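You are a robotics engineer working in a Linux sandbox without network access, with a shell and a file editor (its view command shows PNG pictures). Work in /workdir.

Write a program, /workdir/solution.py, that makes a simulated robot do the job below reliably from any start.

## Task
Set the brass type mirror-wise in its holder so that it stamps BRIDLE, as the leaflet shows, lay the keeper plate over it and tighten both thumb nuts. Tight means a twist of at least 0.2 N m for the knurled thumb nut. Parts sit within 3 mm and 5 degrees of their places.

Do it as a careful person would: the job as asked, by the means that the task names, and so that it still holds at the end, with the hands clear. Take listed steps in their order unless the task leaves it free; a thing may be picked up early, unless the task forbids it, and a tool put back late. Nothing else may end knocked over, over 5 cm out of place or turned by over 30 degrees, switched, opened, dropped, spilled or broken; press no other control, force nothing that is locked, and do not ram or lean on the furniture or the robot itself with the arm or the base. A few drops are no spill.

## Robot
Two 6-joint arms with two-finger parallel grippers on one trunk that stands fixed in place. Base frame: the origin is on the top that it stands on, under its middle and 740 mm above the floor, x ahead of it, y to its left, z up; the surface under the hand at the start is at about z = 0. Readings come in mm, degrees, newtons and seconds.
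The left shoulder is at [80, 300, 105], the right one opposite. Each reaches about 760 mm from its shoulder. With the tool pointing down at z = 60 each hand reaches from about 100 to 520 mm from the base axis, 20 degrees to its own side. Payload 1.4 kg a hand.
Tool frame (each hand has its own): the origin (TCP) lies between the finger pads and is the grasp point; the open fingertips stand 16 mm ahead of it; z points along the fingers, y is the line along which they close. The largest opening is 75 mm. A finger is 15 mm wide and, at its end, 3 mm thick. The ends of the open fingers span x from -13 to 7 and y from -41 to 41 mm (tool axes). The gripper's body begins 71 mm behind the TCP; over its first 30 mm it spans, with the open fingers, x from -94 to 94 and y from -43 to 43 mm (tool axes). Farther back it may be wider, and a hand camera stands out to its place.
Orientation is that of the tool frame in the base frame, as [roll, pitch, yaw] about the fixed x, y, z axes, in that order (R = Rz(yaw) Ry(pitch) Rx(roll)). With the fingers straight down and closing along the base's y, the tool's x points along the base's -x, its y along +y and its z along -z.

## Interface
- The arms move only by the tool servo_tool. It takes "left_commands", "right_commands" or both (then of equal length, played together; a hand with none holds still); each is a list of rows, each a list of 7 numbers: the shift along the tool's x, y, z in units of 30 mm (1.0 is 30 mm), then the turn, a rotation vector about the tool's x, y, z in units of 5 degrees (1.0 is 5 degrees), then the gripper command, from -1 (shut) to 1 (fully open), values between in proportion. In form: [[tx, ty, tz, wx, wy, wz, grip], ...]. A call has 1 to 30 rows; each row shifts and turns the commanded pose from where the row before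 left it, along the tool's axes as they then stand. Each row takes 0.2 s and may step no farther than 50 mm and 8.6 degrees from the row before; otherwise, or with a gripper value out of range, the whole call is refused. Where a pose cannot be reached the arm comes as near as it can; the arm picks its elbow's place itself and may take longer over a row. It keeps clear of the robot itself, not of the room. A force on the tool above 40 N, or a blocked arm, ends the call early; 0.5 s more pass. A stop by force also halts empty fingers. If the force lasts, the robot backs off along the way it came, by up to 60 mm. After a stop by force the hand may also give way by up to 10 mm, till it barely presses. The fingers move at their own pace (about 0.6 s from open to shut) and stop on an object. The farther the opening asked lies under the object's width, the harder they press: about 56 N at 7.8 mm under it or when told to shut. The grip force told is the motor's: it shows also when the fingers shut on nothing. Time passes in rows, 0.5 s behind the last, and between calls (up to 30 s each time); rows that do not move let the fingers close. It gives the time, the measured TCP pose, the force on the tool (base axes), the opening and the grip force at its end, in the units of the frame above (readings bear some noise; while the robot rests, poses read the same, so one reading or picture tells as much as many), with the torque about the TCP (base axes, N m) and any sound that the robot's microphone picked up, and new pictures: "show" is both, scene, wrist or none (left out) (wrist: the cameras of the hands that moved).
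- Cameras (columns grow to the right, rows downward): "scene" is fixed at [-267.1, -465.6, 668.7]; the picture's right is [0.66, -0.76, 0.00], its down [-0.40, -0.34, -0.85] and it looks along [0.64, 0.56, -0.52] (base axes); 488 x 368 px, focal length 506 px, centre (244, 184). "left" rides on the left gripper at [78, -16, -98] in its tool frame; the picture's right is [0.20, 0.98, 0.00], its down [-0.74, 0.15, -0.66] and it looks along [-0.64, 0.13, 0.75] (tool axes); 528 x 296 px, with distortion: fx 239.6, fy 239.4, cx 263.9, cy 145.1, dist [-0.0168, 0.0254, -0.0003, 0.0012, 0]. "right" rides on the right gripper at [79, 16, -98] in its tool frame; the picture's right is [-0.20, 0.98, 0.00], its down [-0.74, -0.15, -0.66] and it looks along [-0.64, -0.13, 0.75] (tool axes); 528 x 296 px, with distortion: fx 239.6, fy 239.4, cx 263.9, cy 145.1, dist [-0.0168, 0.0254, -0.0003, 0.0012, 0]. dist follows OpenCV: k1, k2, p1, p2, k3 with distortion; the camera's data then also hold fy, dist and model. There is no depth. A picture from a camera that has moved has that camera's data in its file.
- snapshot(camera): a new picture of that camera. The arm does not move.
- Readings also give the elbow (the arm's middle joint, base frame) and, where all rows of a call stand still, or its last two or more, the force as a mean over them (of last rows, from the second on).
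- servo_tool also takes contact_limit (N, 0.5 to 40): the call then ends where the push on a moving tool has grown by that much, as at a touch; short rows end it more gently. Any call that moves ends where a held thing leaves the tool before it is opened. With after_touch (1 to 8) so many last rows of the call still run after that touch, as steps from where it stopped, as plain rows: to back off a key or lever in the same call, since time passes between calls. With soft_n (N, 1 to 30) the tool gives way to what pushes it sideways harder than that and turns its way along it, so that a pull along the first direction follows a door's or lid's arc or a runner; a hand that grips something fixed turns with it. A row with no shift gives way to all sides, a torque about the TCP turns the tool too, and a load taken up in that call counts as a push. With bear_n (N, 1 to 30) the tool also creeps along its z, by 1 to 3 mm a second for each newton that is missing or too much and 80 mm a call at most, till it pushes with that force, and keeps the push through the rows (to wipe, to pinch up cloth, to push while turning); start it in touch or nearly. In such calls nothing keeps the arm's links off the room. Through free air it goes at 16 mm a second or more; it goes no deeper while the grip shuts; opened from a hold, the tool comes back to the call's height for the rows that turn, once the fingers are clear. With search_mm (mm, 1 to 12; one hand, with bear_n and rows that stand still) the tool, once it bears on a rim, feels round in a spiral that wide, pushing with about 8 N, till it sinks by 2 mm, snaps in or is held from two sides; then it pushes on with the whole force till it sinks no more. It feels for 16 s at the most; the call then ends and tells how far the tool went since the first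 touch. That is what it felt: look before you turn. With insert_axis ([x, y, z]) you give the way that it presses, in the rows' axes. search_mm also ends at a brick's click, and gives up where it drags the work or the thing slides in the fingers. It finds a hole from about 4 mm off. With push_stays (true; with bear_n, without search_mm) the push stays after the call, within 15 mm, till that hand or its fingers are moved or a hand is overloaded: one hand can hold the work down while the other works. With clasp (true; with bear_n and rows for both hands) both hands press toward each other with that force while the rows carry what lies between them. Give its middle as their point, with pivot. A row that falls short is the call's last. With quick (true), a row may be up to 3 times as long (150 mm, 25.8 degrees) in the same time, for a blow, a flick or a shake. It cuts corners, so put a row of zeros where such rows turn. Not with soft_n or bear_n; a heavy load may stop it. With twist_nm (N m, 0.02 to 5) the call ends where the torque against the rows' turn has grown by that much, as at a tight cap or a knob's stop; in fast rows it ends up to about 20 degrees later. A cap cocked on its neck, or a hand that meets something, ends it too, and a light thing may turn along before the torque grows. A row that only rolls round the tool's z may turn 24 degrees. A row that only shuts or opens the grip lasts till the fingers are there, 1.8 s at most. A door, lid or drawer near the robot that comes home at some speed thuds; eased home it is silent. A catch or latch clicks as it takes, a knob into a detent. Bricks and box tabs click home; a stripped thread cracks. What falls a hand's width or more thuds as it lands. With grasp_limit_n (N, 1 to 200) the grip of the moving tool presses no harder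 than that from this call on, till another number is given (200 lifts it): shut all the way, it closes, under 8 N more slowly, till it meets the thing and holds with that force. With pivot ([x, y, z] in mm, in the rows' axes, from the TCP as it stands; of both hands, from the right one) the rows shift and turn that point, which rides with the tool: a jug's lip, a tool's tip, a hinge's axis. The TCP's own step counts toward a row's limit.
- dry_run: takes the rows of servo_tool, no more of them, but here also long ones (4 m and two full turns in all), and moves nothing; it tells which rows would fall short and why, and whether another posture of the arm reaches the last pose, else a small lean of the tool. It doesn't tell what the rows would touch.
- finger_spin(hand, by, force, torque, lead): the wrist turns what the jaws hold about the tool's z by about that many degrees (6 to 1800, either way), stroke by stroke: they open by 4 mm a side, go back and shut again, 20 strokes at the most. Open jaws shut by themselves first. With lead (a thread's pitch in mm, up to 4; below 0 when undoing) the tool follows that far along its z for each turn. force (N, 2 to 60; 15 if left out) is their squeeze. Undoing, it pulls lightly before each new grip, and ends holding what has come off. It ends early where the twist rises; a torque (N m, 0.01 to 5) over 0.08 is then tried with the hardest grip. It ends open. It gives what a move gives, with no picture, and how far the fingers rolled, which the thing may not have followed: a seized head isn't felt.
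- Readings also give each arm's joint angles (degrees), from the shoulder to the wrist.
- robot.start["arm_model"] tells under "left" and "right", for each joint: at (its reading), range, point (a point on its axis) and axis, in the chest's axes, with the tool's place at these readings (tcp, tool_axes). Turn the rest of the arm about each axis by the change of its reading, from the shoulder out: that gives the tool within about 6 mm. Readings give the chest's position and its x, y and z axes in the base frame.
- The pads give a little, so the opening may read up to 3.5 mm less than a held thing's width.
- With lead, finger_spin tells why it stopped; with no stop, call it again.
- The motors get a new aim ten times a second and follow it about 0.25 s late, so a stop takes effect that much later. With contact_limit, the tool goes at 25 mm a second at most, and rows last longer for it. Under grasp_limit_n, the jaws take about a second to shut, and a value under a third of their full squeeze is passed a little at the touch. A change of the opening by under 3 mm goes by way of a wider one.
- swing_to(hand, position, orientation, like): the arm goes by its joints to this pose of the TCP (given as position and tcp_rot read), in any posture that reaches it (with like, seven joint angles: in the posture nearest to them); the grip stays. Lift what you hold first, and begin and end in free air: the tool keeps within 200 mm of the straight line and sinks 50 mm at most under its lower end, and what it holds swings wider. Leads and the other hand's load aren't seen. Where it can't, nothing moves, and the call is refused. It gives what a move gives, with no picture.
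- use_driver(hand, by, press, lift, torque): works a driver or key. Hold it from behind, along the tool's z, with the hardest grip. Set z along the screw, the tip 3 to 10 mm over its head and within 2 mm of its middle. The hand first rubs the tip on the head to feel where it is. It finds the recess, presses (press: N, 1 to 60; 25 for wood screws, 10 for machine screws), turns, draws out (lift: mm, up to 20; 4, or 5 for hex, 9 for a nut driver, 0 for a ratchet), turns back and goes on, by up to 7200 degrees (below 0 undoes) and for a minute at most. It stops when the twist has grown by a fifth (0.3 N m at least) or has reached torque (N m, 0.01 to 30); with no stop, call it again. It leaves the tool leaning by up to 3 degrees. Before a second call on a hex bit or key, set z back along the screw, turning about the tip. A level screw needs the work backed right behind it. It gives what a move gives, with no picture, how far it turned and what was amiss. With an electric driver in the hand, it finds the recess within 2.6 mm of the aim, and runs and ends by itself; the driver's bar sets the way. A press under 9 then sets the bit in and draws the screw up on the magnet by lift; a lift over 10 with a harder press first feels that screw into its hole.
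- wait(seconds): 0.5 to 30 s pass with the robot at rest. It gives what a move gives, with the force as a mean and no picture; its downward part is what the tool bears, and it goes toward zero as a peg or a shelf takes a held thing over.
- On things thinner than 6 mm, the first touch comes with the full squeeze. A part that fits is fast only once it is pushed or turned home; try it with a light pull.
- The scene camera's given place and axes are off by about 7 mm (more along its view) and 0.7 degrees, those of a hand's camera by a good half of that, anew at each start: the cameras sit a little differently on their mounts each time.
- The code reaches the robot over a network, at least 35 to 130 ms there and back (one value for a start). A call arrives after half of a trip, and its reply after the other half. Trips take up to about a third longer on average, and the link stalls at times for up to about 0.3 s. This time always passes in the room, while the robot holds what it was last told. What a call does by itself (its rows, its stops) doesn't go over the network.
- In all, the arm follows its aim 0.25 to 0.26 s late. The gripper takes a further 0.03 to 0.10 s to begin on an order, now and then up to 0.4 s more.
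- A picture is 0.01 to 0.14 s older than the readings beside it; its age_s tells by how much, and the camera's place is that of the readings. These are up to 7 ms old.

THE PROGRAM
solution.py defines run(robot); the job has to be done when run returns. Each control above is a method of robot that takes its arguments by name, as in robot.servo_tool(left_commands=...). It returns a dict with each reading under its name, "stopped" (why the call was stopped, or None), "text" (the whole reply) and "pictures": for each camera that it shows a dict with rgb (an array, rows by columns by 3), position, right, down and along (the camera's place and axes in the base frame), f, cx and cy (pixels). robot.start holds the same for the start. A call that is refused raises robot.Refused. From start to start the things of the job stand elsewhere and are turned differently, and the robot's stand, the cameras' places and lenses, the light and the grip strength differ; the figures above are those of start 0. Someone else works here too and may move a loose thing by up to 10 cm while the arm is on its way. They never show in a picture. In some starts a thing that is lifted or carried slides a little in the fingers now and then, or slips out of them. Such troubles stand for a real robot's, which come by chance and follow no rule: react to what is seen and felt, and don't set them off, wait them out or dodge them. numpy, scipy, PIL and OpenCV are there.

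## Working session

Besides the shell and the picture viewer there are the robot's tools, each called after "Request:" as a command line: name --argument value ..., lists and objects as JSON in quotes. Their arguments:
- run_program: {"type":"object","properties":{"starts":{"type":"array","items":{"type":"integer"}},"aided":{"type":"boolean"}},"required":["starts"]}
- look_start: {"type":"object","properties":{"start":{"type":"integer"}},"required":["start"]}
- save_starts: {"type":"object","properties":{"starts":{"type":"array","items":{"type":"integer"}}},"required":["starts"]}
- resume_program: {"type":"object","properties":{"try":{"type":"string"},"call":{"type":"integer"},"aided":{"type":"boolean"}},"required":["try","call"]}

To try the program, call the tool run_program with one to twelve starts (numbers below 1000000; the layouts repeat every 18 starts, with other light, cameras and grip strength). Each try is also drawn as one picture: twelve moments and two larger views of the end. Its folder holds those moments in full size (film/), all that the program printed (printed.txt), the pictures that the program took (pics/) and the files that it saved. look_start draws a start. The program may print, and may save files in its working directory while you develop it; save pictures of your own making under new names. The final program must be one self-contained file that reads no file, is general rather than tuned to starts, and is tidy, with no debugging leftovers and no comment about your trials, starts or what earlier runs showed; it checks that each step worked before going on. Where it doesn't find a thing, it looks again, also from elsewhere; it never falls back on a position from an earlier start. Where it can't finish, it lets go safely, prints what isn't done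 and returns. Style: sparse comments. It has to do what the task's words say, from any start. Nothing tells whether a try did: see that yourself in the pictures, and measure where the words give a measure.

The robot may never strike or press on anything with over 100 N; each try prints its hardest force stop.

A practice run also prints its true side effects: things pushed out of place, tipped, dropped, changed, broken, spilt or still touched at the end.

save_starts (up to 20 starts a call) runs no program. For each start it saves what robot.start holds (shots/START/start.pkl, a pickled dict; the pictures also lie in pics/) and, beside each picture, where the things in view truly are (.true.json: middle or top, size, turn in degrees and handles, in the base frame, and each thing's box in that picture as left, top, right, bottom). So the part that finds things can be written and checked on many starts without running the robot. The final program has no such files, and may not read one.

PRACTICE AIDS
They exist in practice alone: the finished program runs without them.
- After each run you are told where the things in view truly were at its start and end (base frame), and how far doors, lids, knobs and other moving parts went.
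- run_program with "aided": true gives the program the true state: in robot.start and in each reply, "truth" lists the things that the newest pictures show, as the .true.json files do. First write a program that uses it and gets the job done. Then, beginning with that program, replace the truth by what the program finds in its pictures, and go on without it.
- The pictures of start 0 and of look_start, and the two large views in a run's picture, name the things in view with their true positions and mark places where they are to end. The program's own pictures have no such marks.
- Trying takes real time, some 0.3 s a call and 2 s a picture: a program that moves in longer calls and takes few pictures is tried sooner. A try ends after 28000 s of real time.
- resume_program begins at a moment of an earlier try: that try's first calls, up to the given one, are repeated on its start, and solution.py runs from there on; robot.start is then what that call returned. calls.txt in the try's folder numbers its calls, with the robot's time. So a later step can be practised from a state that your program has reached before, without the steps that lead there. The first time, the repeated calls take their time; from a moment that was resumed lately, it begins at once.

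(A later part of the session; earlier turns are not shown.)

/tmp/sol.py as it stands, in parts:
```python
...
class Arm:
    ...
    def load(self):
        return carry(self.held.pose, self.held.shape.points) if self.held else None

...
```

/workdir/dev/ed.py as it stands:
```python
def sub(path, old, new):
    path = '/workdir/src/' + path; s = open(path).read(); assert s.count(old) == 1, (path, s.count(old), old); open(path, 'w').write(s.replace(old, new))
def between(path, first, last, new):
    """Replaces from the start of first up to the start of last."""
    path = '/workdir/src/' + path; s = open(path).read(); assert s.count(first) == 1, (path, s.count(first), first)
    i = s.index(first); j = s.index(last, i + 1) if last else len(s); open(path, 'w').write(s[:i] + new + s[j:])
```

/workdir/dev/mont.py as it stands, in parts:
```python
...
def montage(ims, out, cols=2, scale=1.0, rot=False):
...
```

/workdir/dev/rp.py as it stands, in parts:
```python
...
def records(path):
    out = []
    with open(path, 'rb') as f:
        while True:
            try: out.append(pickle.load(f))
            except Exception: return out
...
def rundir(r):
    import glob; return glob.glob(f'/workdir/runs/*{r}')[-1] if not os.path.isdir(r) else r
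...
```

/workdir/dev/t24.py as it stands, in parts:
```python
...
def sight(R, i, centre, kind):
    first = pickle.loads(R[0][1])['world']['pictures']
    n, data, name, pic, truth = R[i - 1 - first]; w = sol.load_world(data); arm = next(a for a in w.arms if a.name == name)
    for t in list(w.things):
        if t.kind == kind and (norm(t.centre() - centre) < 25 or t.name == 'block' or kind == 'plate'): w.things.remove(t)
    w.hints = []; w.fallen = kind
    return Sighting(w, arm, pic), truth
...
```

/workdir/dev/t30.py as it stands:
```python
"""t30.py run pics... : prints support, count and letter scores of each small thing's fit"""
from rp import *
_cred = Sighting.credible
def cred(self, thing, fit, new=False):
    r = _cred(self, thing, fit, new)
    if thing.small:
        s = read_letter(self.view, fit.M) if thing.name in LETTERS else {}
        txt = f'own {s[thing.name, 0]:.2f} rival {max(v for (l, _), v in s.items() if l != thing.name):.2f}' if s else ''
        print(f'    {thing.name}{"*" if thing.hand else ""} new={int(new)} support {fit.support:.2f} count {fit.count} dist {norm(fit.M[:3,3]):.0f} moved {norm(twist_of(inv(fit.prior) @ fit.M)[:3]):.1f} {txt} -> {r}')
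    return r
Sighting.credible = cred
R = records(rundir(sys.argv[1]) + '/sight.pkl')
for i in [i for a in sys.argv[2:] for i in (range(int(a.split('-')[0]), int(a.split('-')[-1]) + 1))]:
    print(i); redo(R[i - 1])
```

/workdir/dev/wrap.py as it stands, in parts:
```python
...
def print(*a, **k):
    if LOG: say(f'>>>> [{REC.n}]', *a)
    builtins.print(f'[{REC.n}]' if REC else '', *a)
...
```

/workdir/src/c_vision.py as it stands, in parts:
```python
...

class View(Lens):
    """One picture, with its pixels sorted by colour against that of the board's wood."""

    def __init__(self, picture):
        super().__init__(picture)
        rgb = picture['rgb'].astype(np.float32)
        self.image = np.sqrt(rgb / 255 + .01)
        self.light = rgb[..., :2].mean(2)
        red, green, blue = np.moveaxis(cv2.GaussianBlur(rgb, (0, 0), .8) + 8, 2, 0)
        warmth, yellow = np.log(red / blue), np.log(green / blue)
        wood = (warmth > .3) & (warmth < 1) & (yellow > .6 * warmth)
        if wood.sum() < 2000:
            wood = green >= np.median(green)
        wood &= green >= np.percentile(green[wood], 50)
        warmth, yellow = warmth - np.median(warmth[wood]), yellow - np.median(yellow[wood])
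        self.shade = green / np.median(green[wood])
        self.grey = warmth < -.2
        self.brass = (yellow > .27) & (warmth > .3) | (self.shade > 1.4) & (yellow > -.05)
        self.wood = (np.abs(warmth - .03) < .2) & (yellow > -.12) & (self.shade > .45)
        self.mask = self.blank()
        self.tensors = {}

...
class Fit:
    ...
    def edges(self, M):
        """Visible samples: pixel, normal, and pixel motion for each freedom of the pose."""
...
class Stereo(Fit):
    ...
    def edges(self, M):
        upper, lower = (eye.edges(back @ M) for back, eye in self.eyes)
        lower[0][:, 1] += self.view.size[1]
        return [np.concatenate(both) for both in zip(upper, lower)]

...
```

```bash
cd /workdir/dev; python3 - <<'EOF'
from ed import *
sub('c_vision.py', '''class View(Lens):''', '''def sharpened(rgb):
    """Undoes a camera's blur, which shows in how little more smoothing flattens the strongest edges."""
    grey = rgb.mean(2)
    fine, coarse = (cv2.dilate(np.hypot(cv2.Sobel(image, -1, 1, 0), cv2.Sobel(image, -1, 0, 1)), np.ones((3, 3))) + 1e-3
                    for image in (grey, cv2.GaussianBlur(grey, (0, 0), 1.5)))
    ratio = np.median((fine / coarse)[coarse >= np.percentile(coarse, 98)])
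    excess, sharp = 1.5 ** 2 / max(ratio ** 2 - 1, 1.2) - .7 ** 2, rgb
    for _ in range(4 if excess > .1 else 0):
        sharp = sharp * cv2.GaussianBlur((rgb + 4) / (cv2.GaussianBlur(sharp, (0, 0), np.sqrt(excess)) + 4), (0, 0), np.sqrt(excess))
    return sharp


class View(Lens):''')
sub('c_vision.py', '''        self.image = np.sqrt(rgb / 255 + .01)
        self.light = rgb[..., :2].mean(2)
''', '''        sharp = sharpened(rgb)
        self.image, self.light = np.sqrt(sharp / 255 + .01), sharp[..., :2].mean(2)
''')
EOF
python3 t30.py 019_start117 31 32 34 35 | uniq; cat > t34.py <<'EOF'
from rp import *
R = records(rundir('019_start117') + '/sight.pkl'); rgb = R[30][3]['rgb'].astype(np.float32); s = sharpened(rgb)
montage([np.ascontiguousarray(cv2.resize(np.clip(x, 0, 255).astype(np.uint8)[:200, 150:400], None, fx=3, fy=3, interpolation=cv2.INTER_CUBIC)[::-1, ::-1, ::-1]) for x in (rgb, s)], '/tmp/m.png', 2)
EOF
python3 t34.py
```

```text
31
    B new=0 support 0.64 count 47 dist 163 moved 0.3 own 0.99 rival 0.63 -> True
    R new=0 support 0.62 count 65 dist 166 moved 0.2 own 0.98 rival 0.79 -> True
    I new=0 support 0.70 count 48 dist 173 moved 0.1 own 0.99 rival 0.77 -> True
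    D new=0 support 0.68 count 90 dist 181 moved 0.9 own 0.96 rival 0.71 -> True
    T new=0 support 0.31 count 102 dist 354 moved 0.2  -> False
32
    R new=0 support 0.50 count 96 dist 208 moved 0.9 own 0.96 rival 0.78 -> False
    I new=0 support 0.42 count 108 dist 209 moved 0.7 own 0.98 rival 0.77 -> False
    D new=0 support 0.57 count 128 dist 211 moved 2.2 own 0.98 rival 0.72 -> True
    I new=1 support 0.45 count 69 dist 220 moved 0.3 own 0.94 rival 0.76 -> False
    R new=1 support 0.46 count 83 dist 219 moved 0.7 own 0.86 rival 0.73 -> False
    I new=1 support 0.50 count 86 dist 209 moved 0.4 own 0.98 rival 0.77 -> False
    R new=1 support 0.52 count 93 dist 208 moved 0.4 own 0.97 rival 0.78 -> False
34
    B new=0 support 0.59 count 123 dist 186 moved 0.2 own 0.85 rival 0.68 -> True
    nut new=0 support 0.71 count 62 dist 257 moved 1.0  -> True
    I new=1 support 0.34 count 88 dist 202 moved 0.2 own 0.87 rival 0.74 -> False
    L new=1 support 0.35 count 92 dist 203 moved 3.6 own 0.15 rival 0.24 -> False
    I new=1 support 0.52 count 108 dist 189 moved 1.0 own 0.87 rival 0.71 -> False
    R new=1 support 0.62 count 90 dist 187 moved 0.6 own 0.88 rival 0.74 -> False
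35
    B new=0 support 0.60 count 102 dist 235 moved 0.1 own 0.98 rival 0.71 -> True
    nut new=0 support 0.80 count 42 dist 294 moved 0.4  -> True
    I new=1 support 0.55 count 63 dist 246 moved 0.3 own 0.95 rival 0.77 -> False
    D new=1 support 0.48 count 89 dist 249 moved 0.6 own 0.89 rival 0.60 -> False
    I new=1 support 0.58 count 88 dist 235 moved 0.5 own 0.99 rival 0.76 -> False
    D new=1 support 0.61 count 110 dist 238 moved 0.4 own 0.98 rival 0.73 -> False
```

View /tmp/m.png

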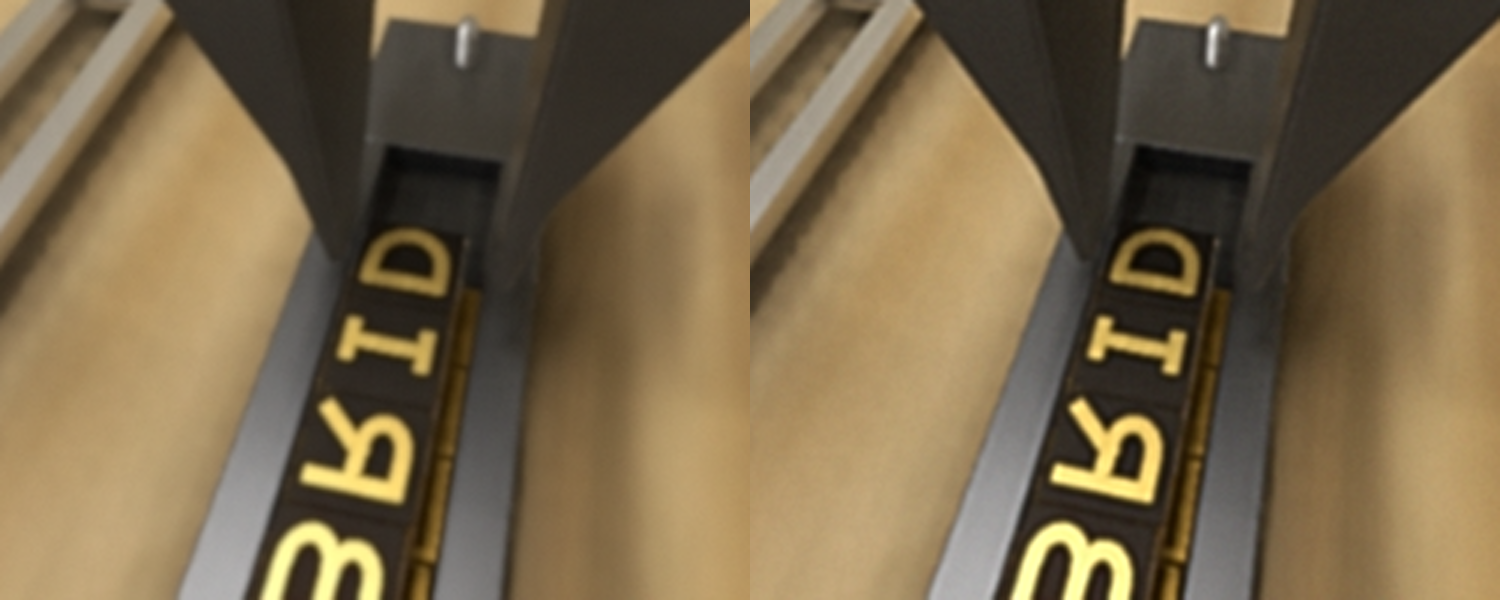

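```bash
cd /workdir/runs; grep -n "move_aside\|pick \|set_aside\|salvage\|>>>>" 019_start117/log.txt | cut -c1-170 | sed -n 1,70p; python3 - <<'EOF'
import json
for c in ('scene','left','right'):
    for t in json.load(open(f'/workdir/shots/9/pics/000_{c}.true.json'))['things']: print(c, t['name'], t['centre'], t['yaw'])
EOF
```

```text
18:[22] pick B right at [ 356.85 -178.7 ] grasp [ 24. -24.  88.] cost 35.0
42:[49] pick R left at [363.9  321.39] grasp [-16.   0. 179.] cost 10.0
47:>>>> [57] Setback: the R block slipped out of the hand.
52:[60] pick R left at [366.07 320.95] grasp [-16.   0. 179.] cost 10.0
71:[79] pick I left at [229.16  45.17] grasp [  0.   0. 180.] cost 0.0
91:[99] pick D left at [217.92 349.56] grasp [  0.   0. 180.] cost 0.0
106:>>>> [119] Setback: the D block is not at its place.
115:[129] salvage block [418.26 118.21  24.  ]
116:   (salvage computed 10s)
121:[133] salvage block [360.3  561.18  15.  ]
122:   (salvage computed 9s)
127:[137] salvage block [ 254.69 -169.9    24.  ]
128:   (salvage computed 7s)
133:[141] salvage block [420.7  113.18  24.  ]
134:   (salvage computed 10s)
148:[167] salvage block [427.72 121.2   24.  ]
149:   (salvage computed 11s)
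154:[171] salvage block [351.52 559.75  15.  ]
155:   (salvage computed 9s)
157:[171] move_aside block [356.03 565.67  10.32] tilt 87
158:[171] pick block left at [349.64 550.06] grasp [ -0. -91.  -0.] cost 127.2004607201412
165:[179] set_aside [345. 435.] 0
174:[191] salvage block [367.25 434.23  24.  ]
175:   (salvage computed 11s)
177:[191] move_aside block [366.97 435.17  18.25] tilt 91
178:[191] pick block left at [350.08 434.78] grasp [  0. -84.   0.] cost 110.97152862186641
185:[199] set_aside [345. 435.] 0
194:[211] salvage block [363.07 434.92  24.  ]
195:   (salvage computed 7s)
200:[215] salvage block [ 266.13 -166.17   24.  ]
201:   (salvage computed 8s)
206:[219] salvage block [413.88 102.47  24.  ]
207:   (salvage computed 9s)
217:[235] salvage block [425.39 113.46  24.  ]
218:   (salvage computed 9s)
231:[258] salvage block [364.17 438.45  24.  ]
232:   (salvage computed 8s)
234:[258] move_aside block [369.07 436.3   18.82] tilt 88
235:[258] pick block left at [352.18 436.41] grasp [  0. -84.   0.] cost 104.2611278508155
239:>>>> [265] Setback: the block slipped out of the hand.
254:[282] salvage block [410.67 115.82  24.  ]
255:   (salvage computed 9s)
279:[329] salvage block [425.32 110.91  24.  ]
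280:   (salvage computed 8s)
295:[355] salvage block [413.84 118.52  24.  ]
296:   (salvage computed 7s)
300:>>>> [359] Setback: the B block was not found.
346:>>>> [444] Setback: the R block was not found.
383:[505] pick L right at [ 413.67 -246.36] grasp [  0.   0. 180.] cost 0.0
391:[514] set_aside [220. -15.] 150
398:[522] pick L left at [219.99 -14.51] grasp [  0.   0. 180.] cost 0.0
418:[543] pick E left at [369.28 427.2 ] grasp [  0. -30.   0.] cost 30.0
425:>>>> [551] Setback: the E block slipped out of the hand.
430:[554] pick E left at [365.04 424.73] grasp [  0. -30.   0.] cost 30.0
452:[576] pick plate left at [283.58 186.7 ] grasp [  0.   0. 180.] cost 0.0
476:[600] pick nut right at [437.89 -55.52] grasp [-10.   6. 120.] cost 10.0
583:[718] pick nut left at [301.22 490.88] grasp [0. 0. 0.] cost 0.0
673:>>>> [813] The type is set to stamp BRIDLE, the keeper plate is on and both nuts are tight.
674:>>>> [814] calls 814 real 2038s of which robot 1771s
scene brass letter b block [356.0, -178.0, 26.0] -23.0
scene brass letter r block [334.0, 399.0, 26.0] -169.0
scene brass letter i block [232.0, 44.0, 26.0] 168.0
scene brass letter d block [218.0, 344.0, 26.0] 113.0
scene brass letter l block [416.0, -246.0, 26.0] -136.0
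scene brass letter e block [355.0, 562.0, 10.0] 170.0
scene slotted keeper plate [285.0, 185.0, 23.0] -90.0
scene knurled thumb nut [301.0, 488.0, 15.0] -30.0
scene knurled thumb nut [440.0, -56.0, 15.0] 23.0
scene brass letter t block [410.0, 370.0, 26.0] -97.0
scene steel type holder [415.0, 135.0, 28.0] -90.0
scene brass type work board [450.0, 135.0, 10.0] -90.0
scene brass letter h block [270.0, -170.0, 26.0] -84.0
scene brass letter p block [270.0, 440.0, 26.0] -95.0
scene brass type leaflet [629.0, 135.0, 142.0] -90.0
left brass letter b block [356.0, -178.0, 26.0] -23.0
left brass letter r block [334.0, 399.0, 26.0] -169.0
left brass letter i block [232.0, 44.0, 26.0] 168.0
left brass letter d block [218.0, 344.0, 26.0] 113.0
left brass letter l block [416.0, -246.0, 26.0] -136.0
left brass letter e block [355.0, 562.0, 10.0] 170.0
left slotted keeper plate [285.0, 185.0, 23.0] -90.0
left knurled thumb nut [301.0, 488.0, 15.0] -30.0
left knurled thumb nut [440.0, -56.0, 15.0] 23.0
left brass letter t block [410.0, 370.0, 26.0] -97.0
left steel type holder [415.0, 135.0, 28.0] -90.0
left brass type work board [450.0, 135.0, 10.0] -90.0
left brass letter h block [270.0, -170.0, 26.0] -84.0
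left brass letter p block [270.0, 440.0, 26.0] -95.0
left brass type leaflet [629.0, 135.0, 142.0] -90.0
right brass letter b block [356.0, -178.0, 26.0] -23.0
right brass letter r block [334.0, 399.0, 26.0] -169.0
right brass letter i block [232.0, 44.0, 26.0] 168.0
right brass letter d block [218.0, 344.0, 26.0] 113.0
right brass letter l block [416.0, -246.0, 26.0] -136.0
right brass letter e block [355.0, 562.0, 10.0] 170.0
right slotted keeper plate [285.0, 185.0, 23.0] -90.0
right knurled thumb nut [301.0, 488.0, 15.0] -30.0
right knurled thumb nut [440.0, -56.0, 15.0] 23.0
right brass letter t block [410.0, 370.0, 26.0] -97.0
right steel type holder [415.0, 135.0, 28.0] -90.0
right brass type work board [450.0, 135.0, 10.0] -90.0
right brass letter h block [270.0, -170.0, 26.0] -84.0
right brass letter p block [270.0, 440.0, 26.0] -95.0
right brass type leaflet [629.0, 135.0, 142.0] -90.0
```

```bash
cd /workdir/dev; cat t27.py t24.py t26.py; python3 rp.py 019_start117 3 1.1 24 40 41 65 66 6 >/dev/null
```

```text
from rp import *
def job_at(run, n):
    R = records(f'/workdir/runs/{run}/sight.pkl'); rec = [r for r in R if r[0] <= n][-1]; S = redo(rec); w = S.world
    job = sol.Job.__new__(sol.Job); job.world, job.arms = w, w.arms
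    import glob
    cps = sorted((int(os.path.basename(f)[2:-4]), f) for f in glob.glob(f'/workdir/runs/{run}/cp*.pkl'))
    vars(job).update(pickle.load(open([f for k, f in cps if k <= max(n, cps[0][0])][-1], 'rb'))[1])
    return job
def why(job, thing, grasps):
    w = job.world
    print([(t.name, t.centre().round(), t.seen) for t in w.things if norm(t.centre() - thing.centre()) < 200], w.hints, w.get('leaflet').pose[:3, 3])
    rows = []
    for g in grasps:
        for arm in w.arms:
            T = job.approach(thing.pose, g); top = arm.above(T, None)
            qs = [arm.model.joints(X, 0) for X in (T, top)]
            if all(q is not None for q in qs):
                m = min(min((q - Q_MIN).min(), (Q_MAX - q).min(), q[2] - 26) for q in qs)
                rows.append((min(m, 5) + min(5, *[arm.clearance(q, g.width + 18, None, [thing]) for q in qs]), arm.name, g.cost, qs[0].round(), qs[1].round(), round(m, 1), [round(arm.clearance(q, g.width + 18, None, [thing]), 1) for q in qs]))
    for r in sorted(rows, key=lambda r: -r[0])[:8]: print(*r[1:])
if __name__ == '__main__':
    job = job_at('019_start112', 330); nut = max(job.world.all('nut'), key=lambda n: n.pose[1, 3]); why(job, nut, upright_grasps(nut))
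    print(len(job.free_spots(nut, job.arms[:1])))
    job = job_at('019_start105', 210); b = job.world.get('E'); why(job, b, upright_grasps(b))
from rp import *
def sight(R, i, centre, kind):
    first = pickle.loads(R[0][1])['world']['pictures']
    n, data, name, pic, truth = R[i - 1 - first]; w = sol.load_world(data); arm = next(a for a in w.arms if a.name == name)
    for t in list(w.things):
        if t.kind == kind and (norm(t.centre() - centre) < 25 or t.name == 'block' or kind == 'plate'): w.things.remove(t)
    w.hints = []; w.fallen = kind
    return Sighting(w, arm, pic), truth
CASES = [('017_start16', (27, 28), 'block', (400, 229, 26)), ('017_start16', (31, 32), 'block', (485, 184, 46)), ('017_start16', (37, 38), 'block', (452, 24, 46)),
 ('017_start16', (41, 42), 'block', (532, 65, 19)), ('017_start3', (23, 24), 'block', (401, 283, 23)), ('017_start12', (22, 23), 'block', (387, 239, 46)), ('017_start12', (23, 24), 'block', (387, 239, 46)),
 ('017_start11', (21, 22), 'nut', (352, 199, 43)), ('017_start11', (17, 18), 'nut', (349, 49, 43)), ('017_start5', (74, 75), 'plate', (344, 129, 24)), ('017_start5', (76, 77), 'plate', (344, 129, 24))]
def case(c):
    run, pics, kind, centre = c; R = records(f'/workdir/runs/{run}/sight.pkl'); centre = np.array(centre, float)
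    (a, _), (b, truth) = (sight(R, i, centre, kind) for i in pics); w = b.world
    out = f'{run} {pics} {kind} hints {[(k, s.round()) for k, s in a.world.hints]} {[(k, s.round()) for k, s in w.hints]}'
    near = [s for k, s in w.hints + a.world.hints if k == kind and norm(s - centre) < 130]
    spot = min(near, key=lambda s: norm(s - centre)) if near else centre + (20, -25, 0)
    had = list(w.things); t = time.time(); a.world = w
    if not any(th.kind == kind and norm(th.centre() - centre) < 15 for th in w.things): b.salvage(a, kind, spot)
    out += f' {time.time() - t:.1f}s\n'
    job = sol.Job.__new__(sol.Job); job.world, job.arms = w, w.arms
    job.cells = grid(np.arange(120, 590, 25), np.arange(-340, 600, 25), (BOARD + 15,)); job.bare = np.ones(len(job.cells), bool)
    for th in w.things:
        if th.kind == kind and (th not in had or norm(th.centre() - centre) < 15):
            out += f'    {th.name} {"new" if th not in had else "single view"} err {th.centre() - centre} tilt {tilt(th.pose):.0f} true tilt {[t["tilt"] for t in truth if norm(np.array(t["centre"]) - centre) < 6]}\n'
            t = time.time(); options = job.ranked(righting_grasps(th) if lies(th) else upright_grasps(th)); ok = []
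            for room, (arm, g) in itertools.product((3, 1), options):
                if job.can_take(arm, th, th.pose, g, room):
                    where = job.resting_place(th, arm, g.pose, g.width)
                    T = job.approach(th.pose, g)
                    out += f'       room {room} {arm.name} width {g.width} cost {g.cost:.0f} steep {180 - tilt(T):.0f} lift {T[2, 3] - (th.pose @ g.pose)[2, 3]:.1f} rest {None if where is None else round(tilt(where))} ({len(options)} options, {time.time() - t:.1f}s)\n'
                    if where is not None: break
    return out
from multiprocessing import Pool
with Pool(2) as p:
    for o in p.imap(case, CASES): print(o, end='')
"""grasp feasibility on all layouts from the truth"""
from lib import *
def fake(s):
    st = pickle.load(open(f'/workdir/shots/{s}/start.pkl', 'rb')); robot = types.SimpleNamespace(start=st)
    job = Job.__new__(Job); w = job.world = World(); job.arms = [Arm(robot, w, side) for side in (1, -1)]
    job.cells = grid(np.arange(120, 590, 25), np.arange(-340, 600, 25), (BOARD + 15,)); job.bare = np.ones(len(job.cells), bool)
    T = truth_of(s); h = next(t for t in T if tname(t) == 'holder')
    H = flat(*h['centre'][:2], BOARD, -90); w.add('holder', HOLDER, H, resting(1, 1))
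    w.add('leaflet', LEAFLET, H @ pose((0, 118, 1), rot('x', LEAFLET_LEAN)), resting(1, 1))
    for t in T:
        n = tname(t)
        if n == 'plate':
            p = w.add(n, PLATE, flat(*t['centre'][:2], BOARD + PLATE_REST, t['yaw']), resting(1, 1)); w.add('rests', RESTS, raised(p.pose, -PLATE_REST), resting(1, 1))
        elif n == 'nut': w.add(n, NUT, flat(*t['centre'][:2], t['foot_top_z'][0], 0), resting(1, 1))
        elif n in LETTERS and t['tilt'] < 5: w.add(n, BLOCKS[n], flat(*t['centre'][:2], t['foot_top_z'][0], t['yaw']), resting(1, 1))
    return job
def desc(job, thing, places):
    t = time.time()
    try: arm, g = job.choose_grasp(thing, places)
    except Setback as e: return f'{thing.name}:FAIL({e})'
    direct = any(job.can_place(arm, thing, p, g.pose, g.width) for p in places)
    return f"{thing.name}:{arm.name[0]}{g.width}/{g.cost:.0f}{'' if direct else '+via'}" + (f'({time.time() - t:.0f}s)' if time.time() - t > 4 else '')
def one(s):
    job = fake(s); w = job.world; out = []
    for L in WORD:
        b = w.get(L)
        if b is None: out.append(L + '?'); b = w.add(L, BLOCKS[L], flat(0, 0, 0, 0), resting(1, 1))
        else: out.append(desc(job, b, job.block_places(L)))
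        b.pose = job.block_places(L)[0]
    p = w.get('plate'); out.append(desc(job, p, [job.on_holder(0, PLATE_SEAT, y) for y in (0, 180)])); p.pose = job.on_holder(0, PLATE_SEAT)
    for x, nut in zip(STUDS, sorted(w.all('nut'), key=lambda n: n.pose[1, 3])):
        out.append(desc(job, nut, [job.on_holder(x, NUT_START, y) for y in range(0, 360, 15)])); nut.pose = job.on_holder(x, NUT_START)
    return f'{s} ' + ' '.join(out)
if __name__ == '__main__':
    from multiprocessing import Pool
    with Pool(2) as p:
        for o in p.imap(one, range(18)): print(o)
```

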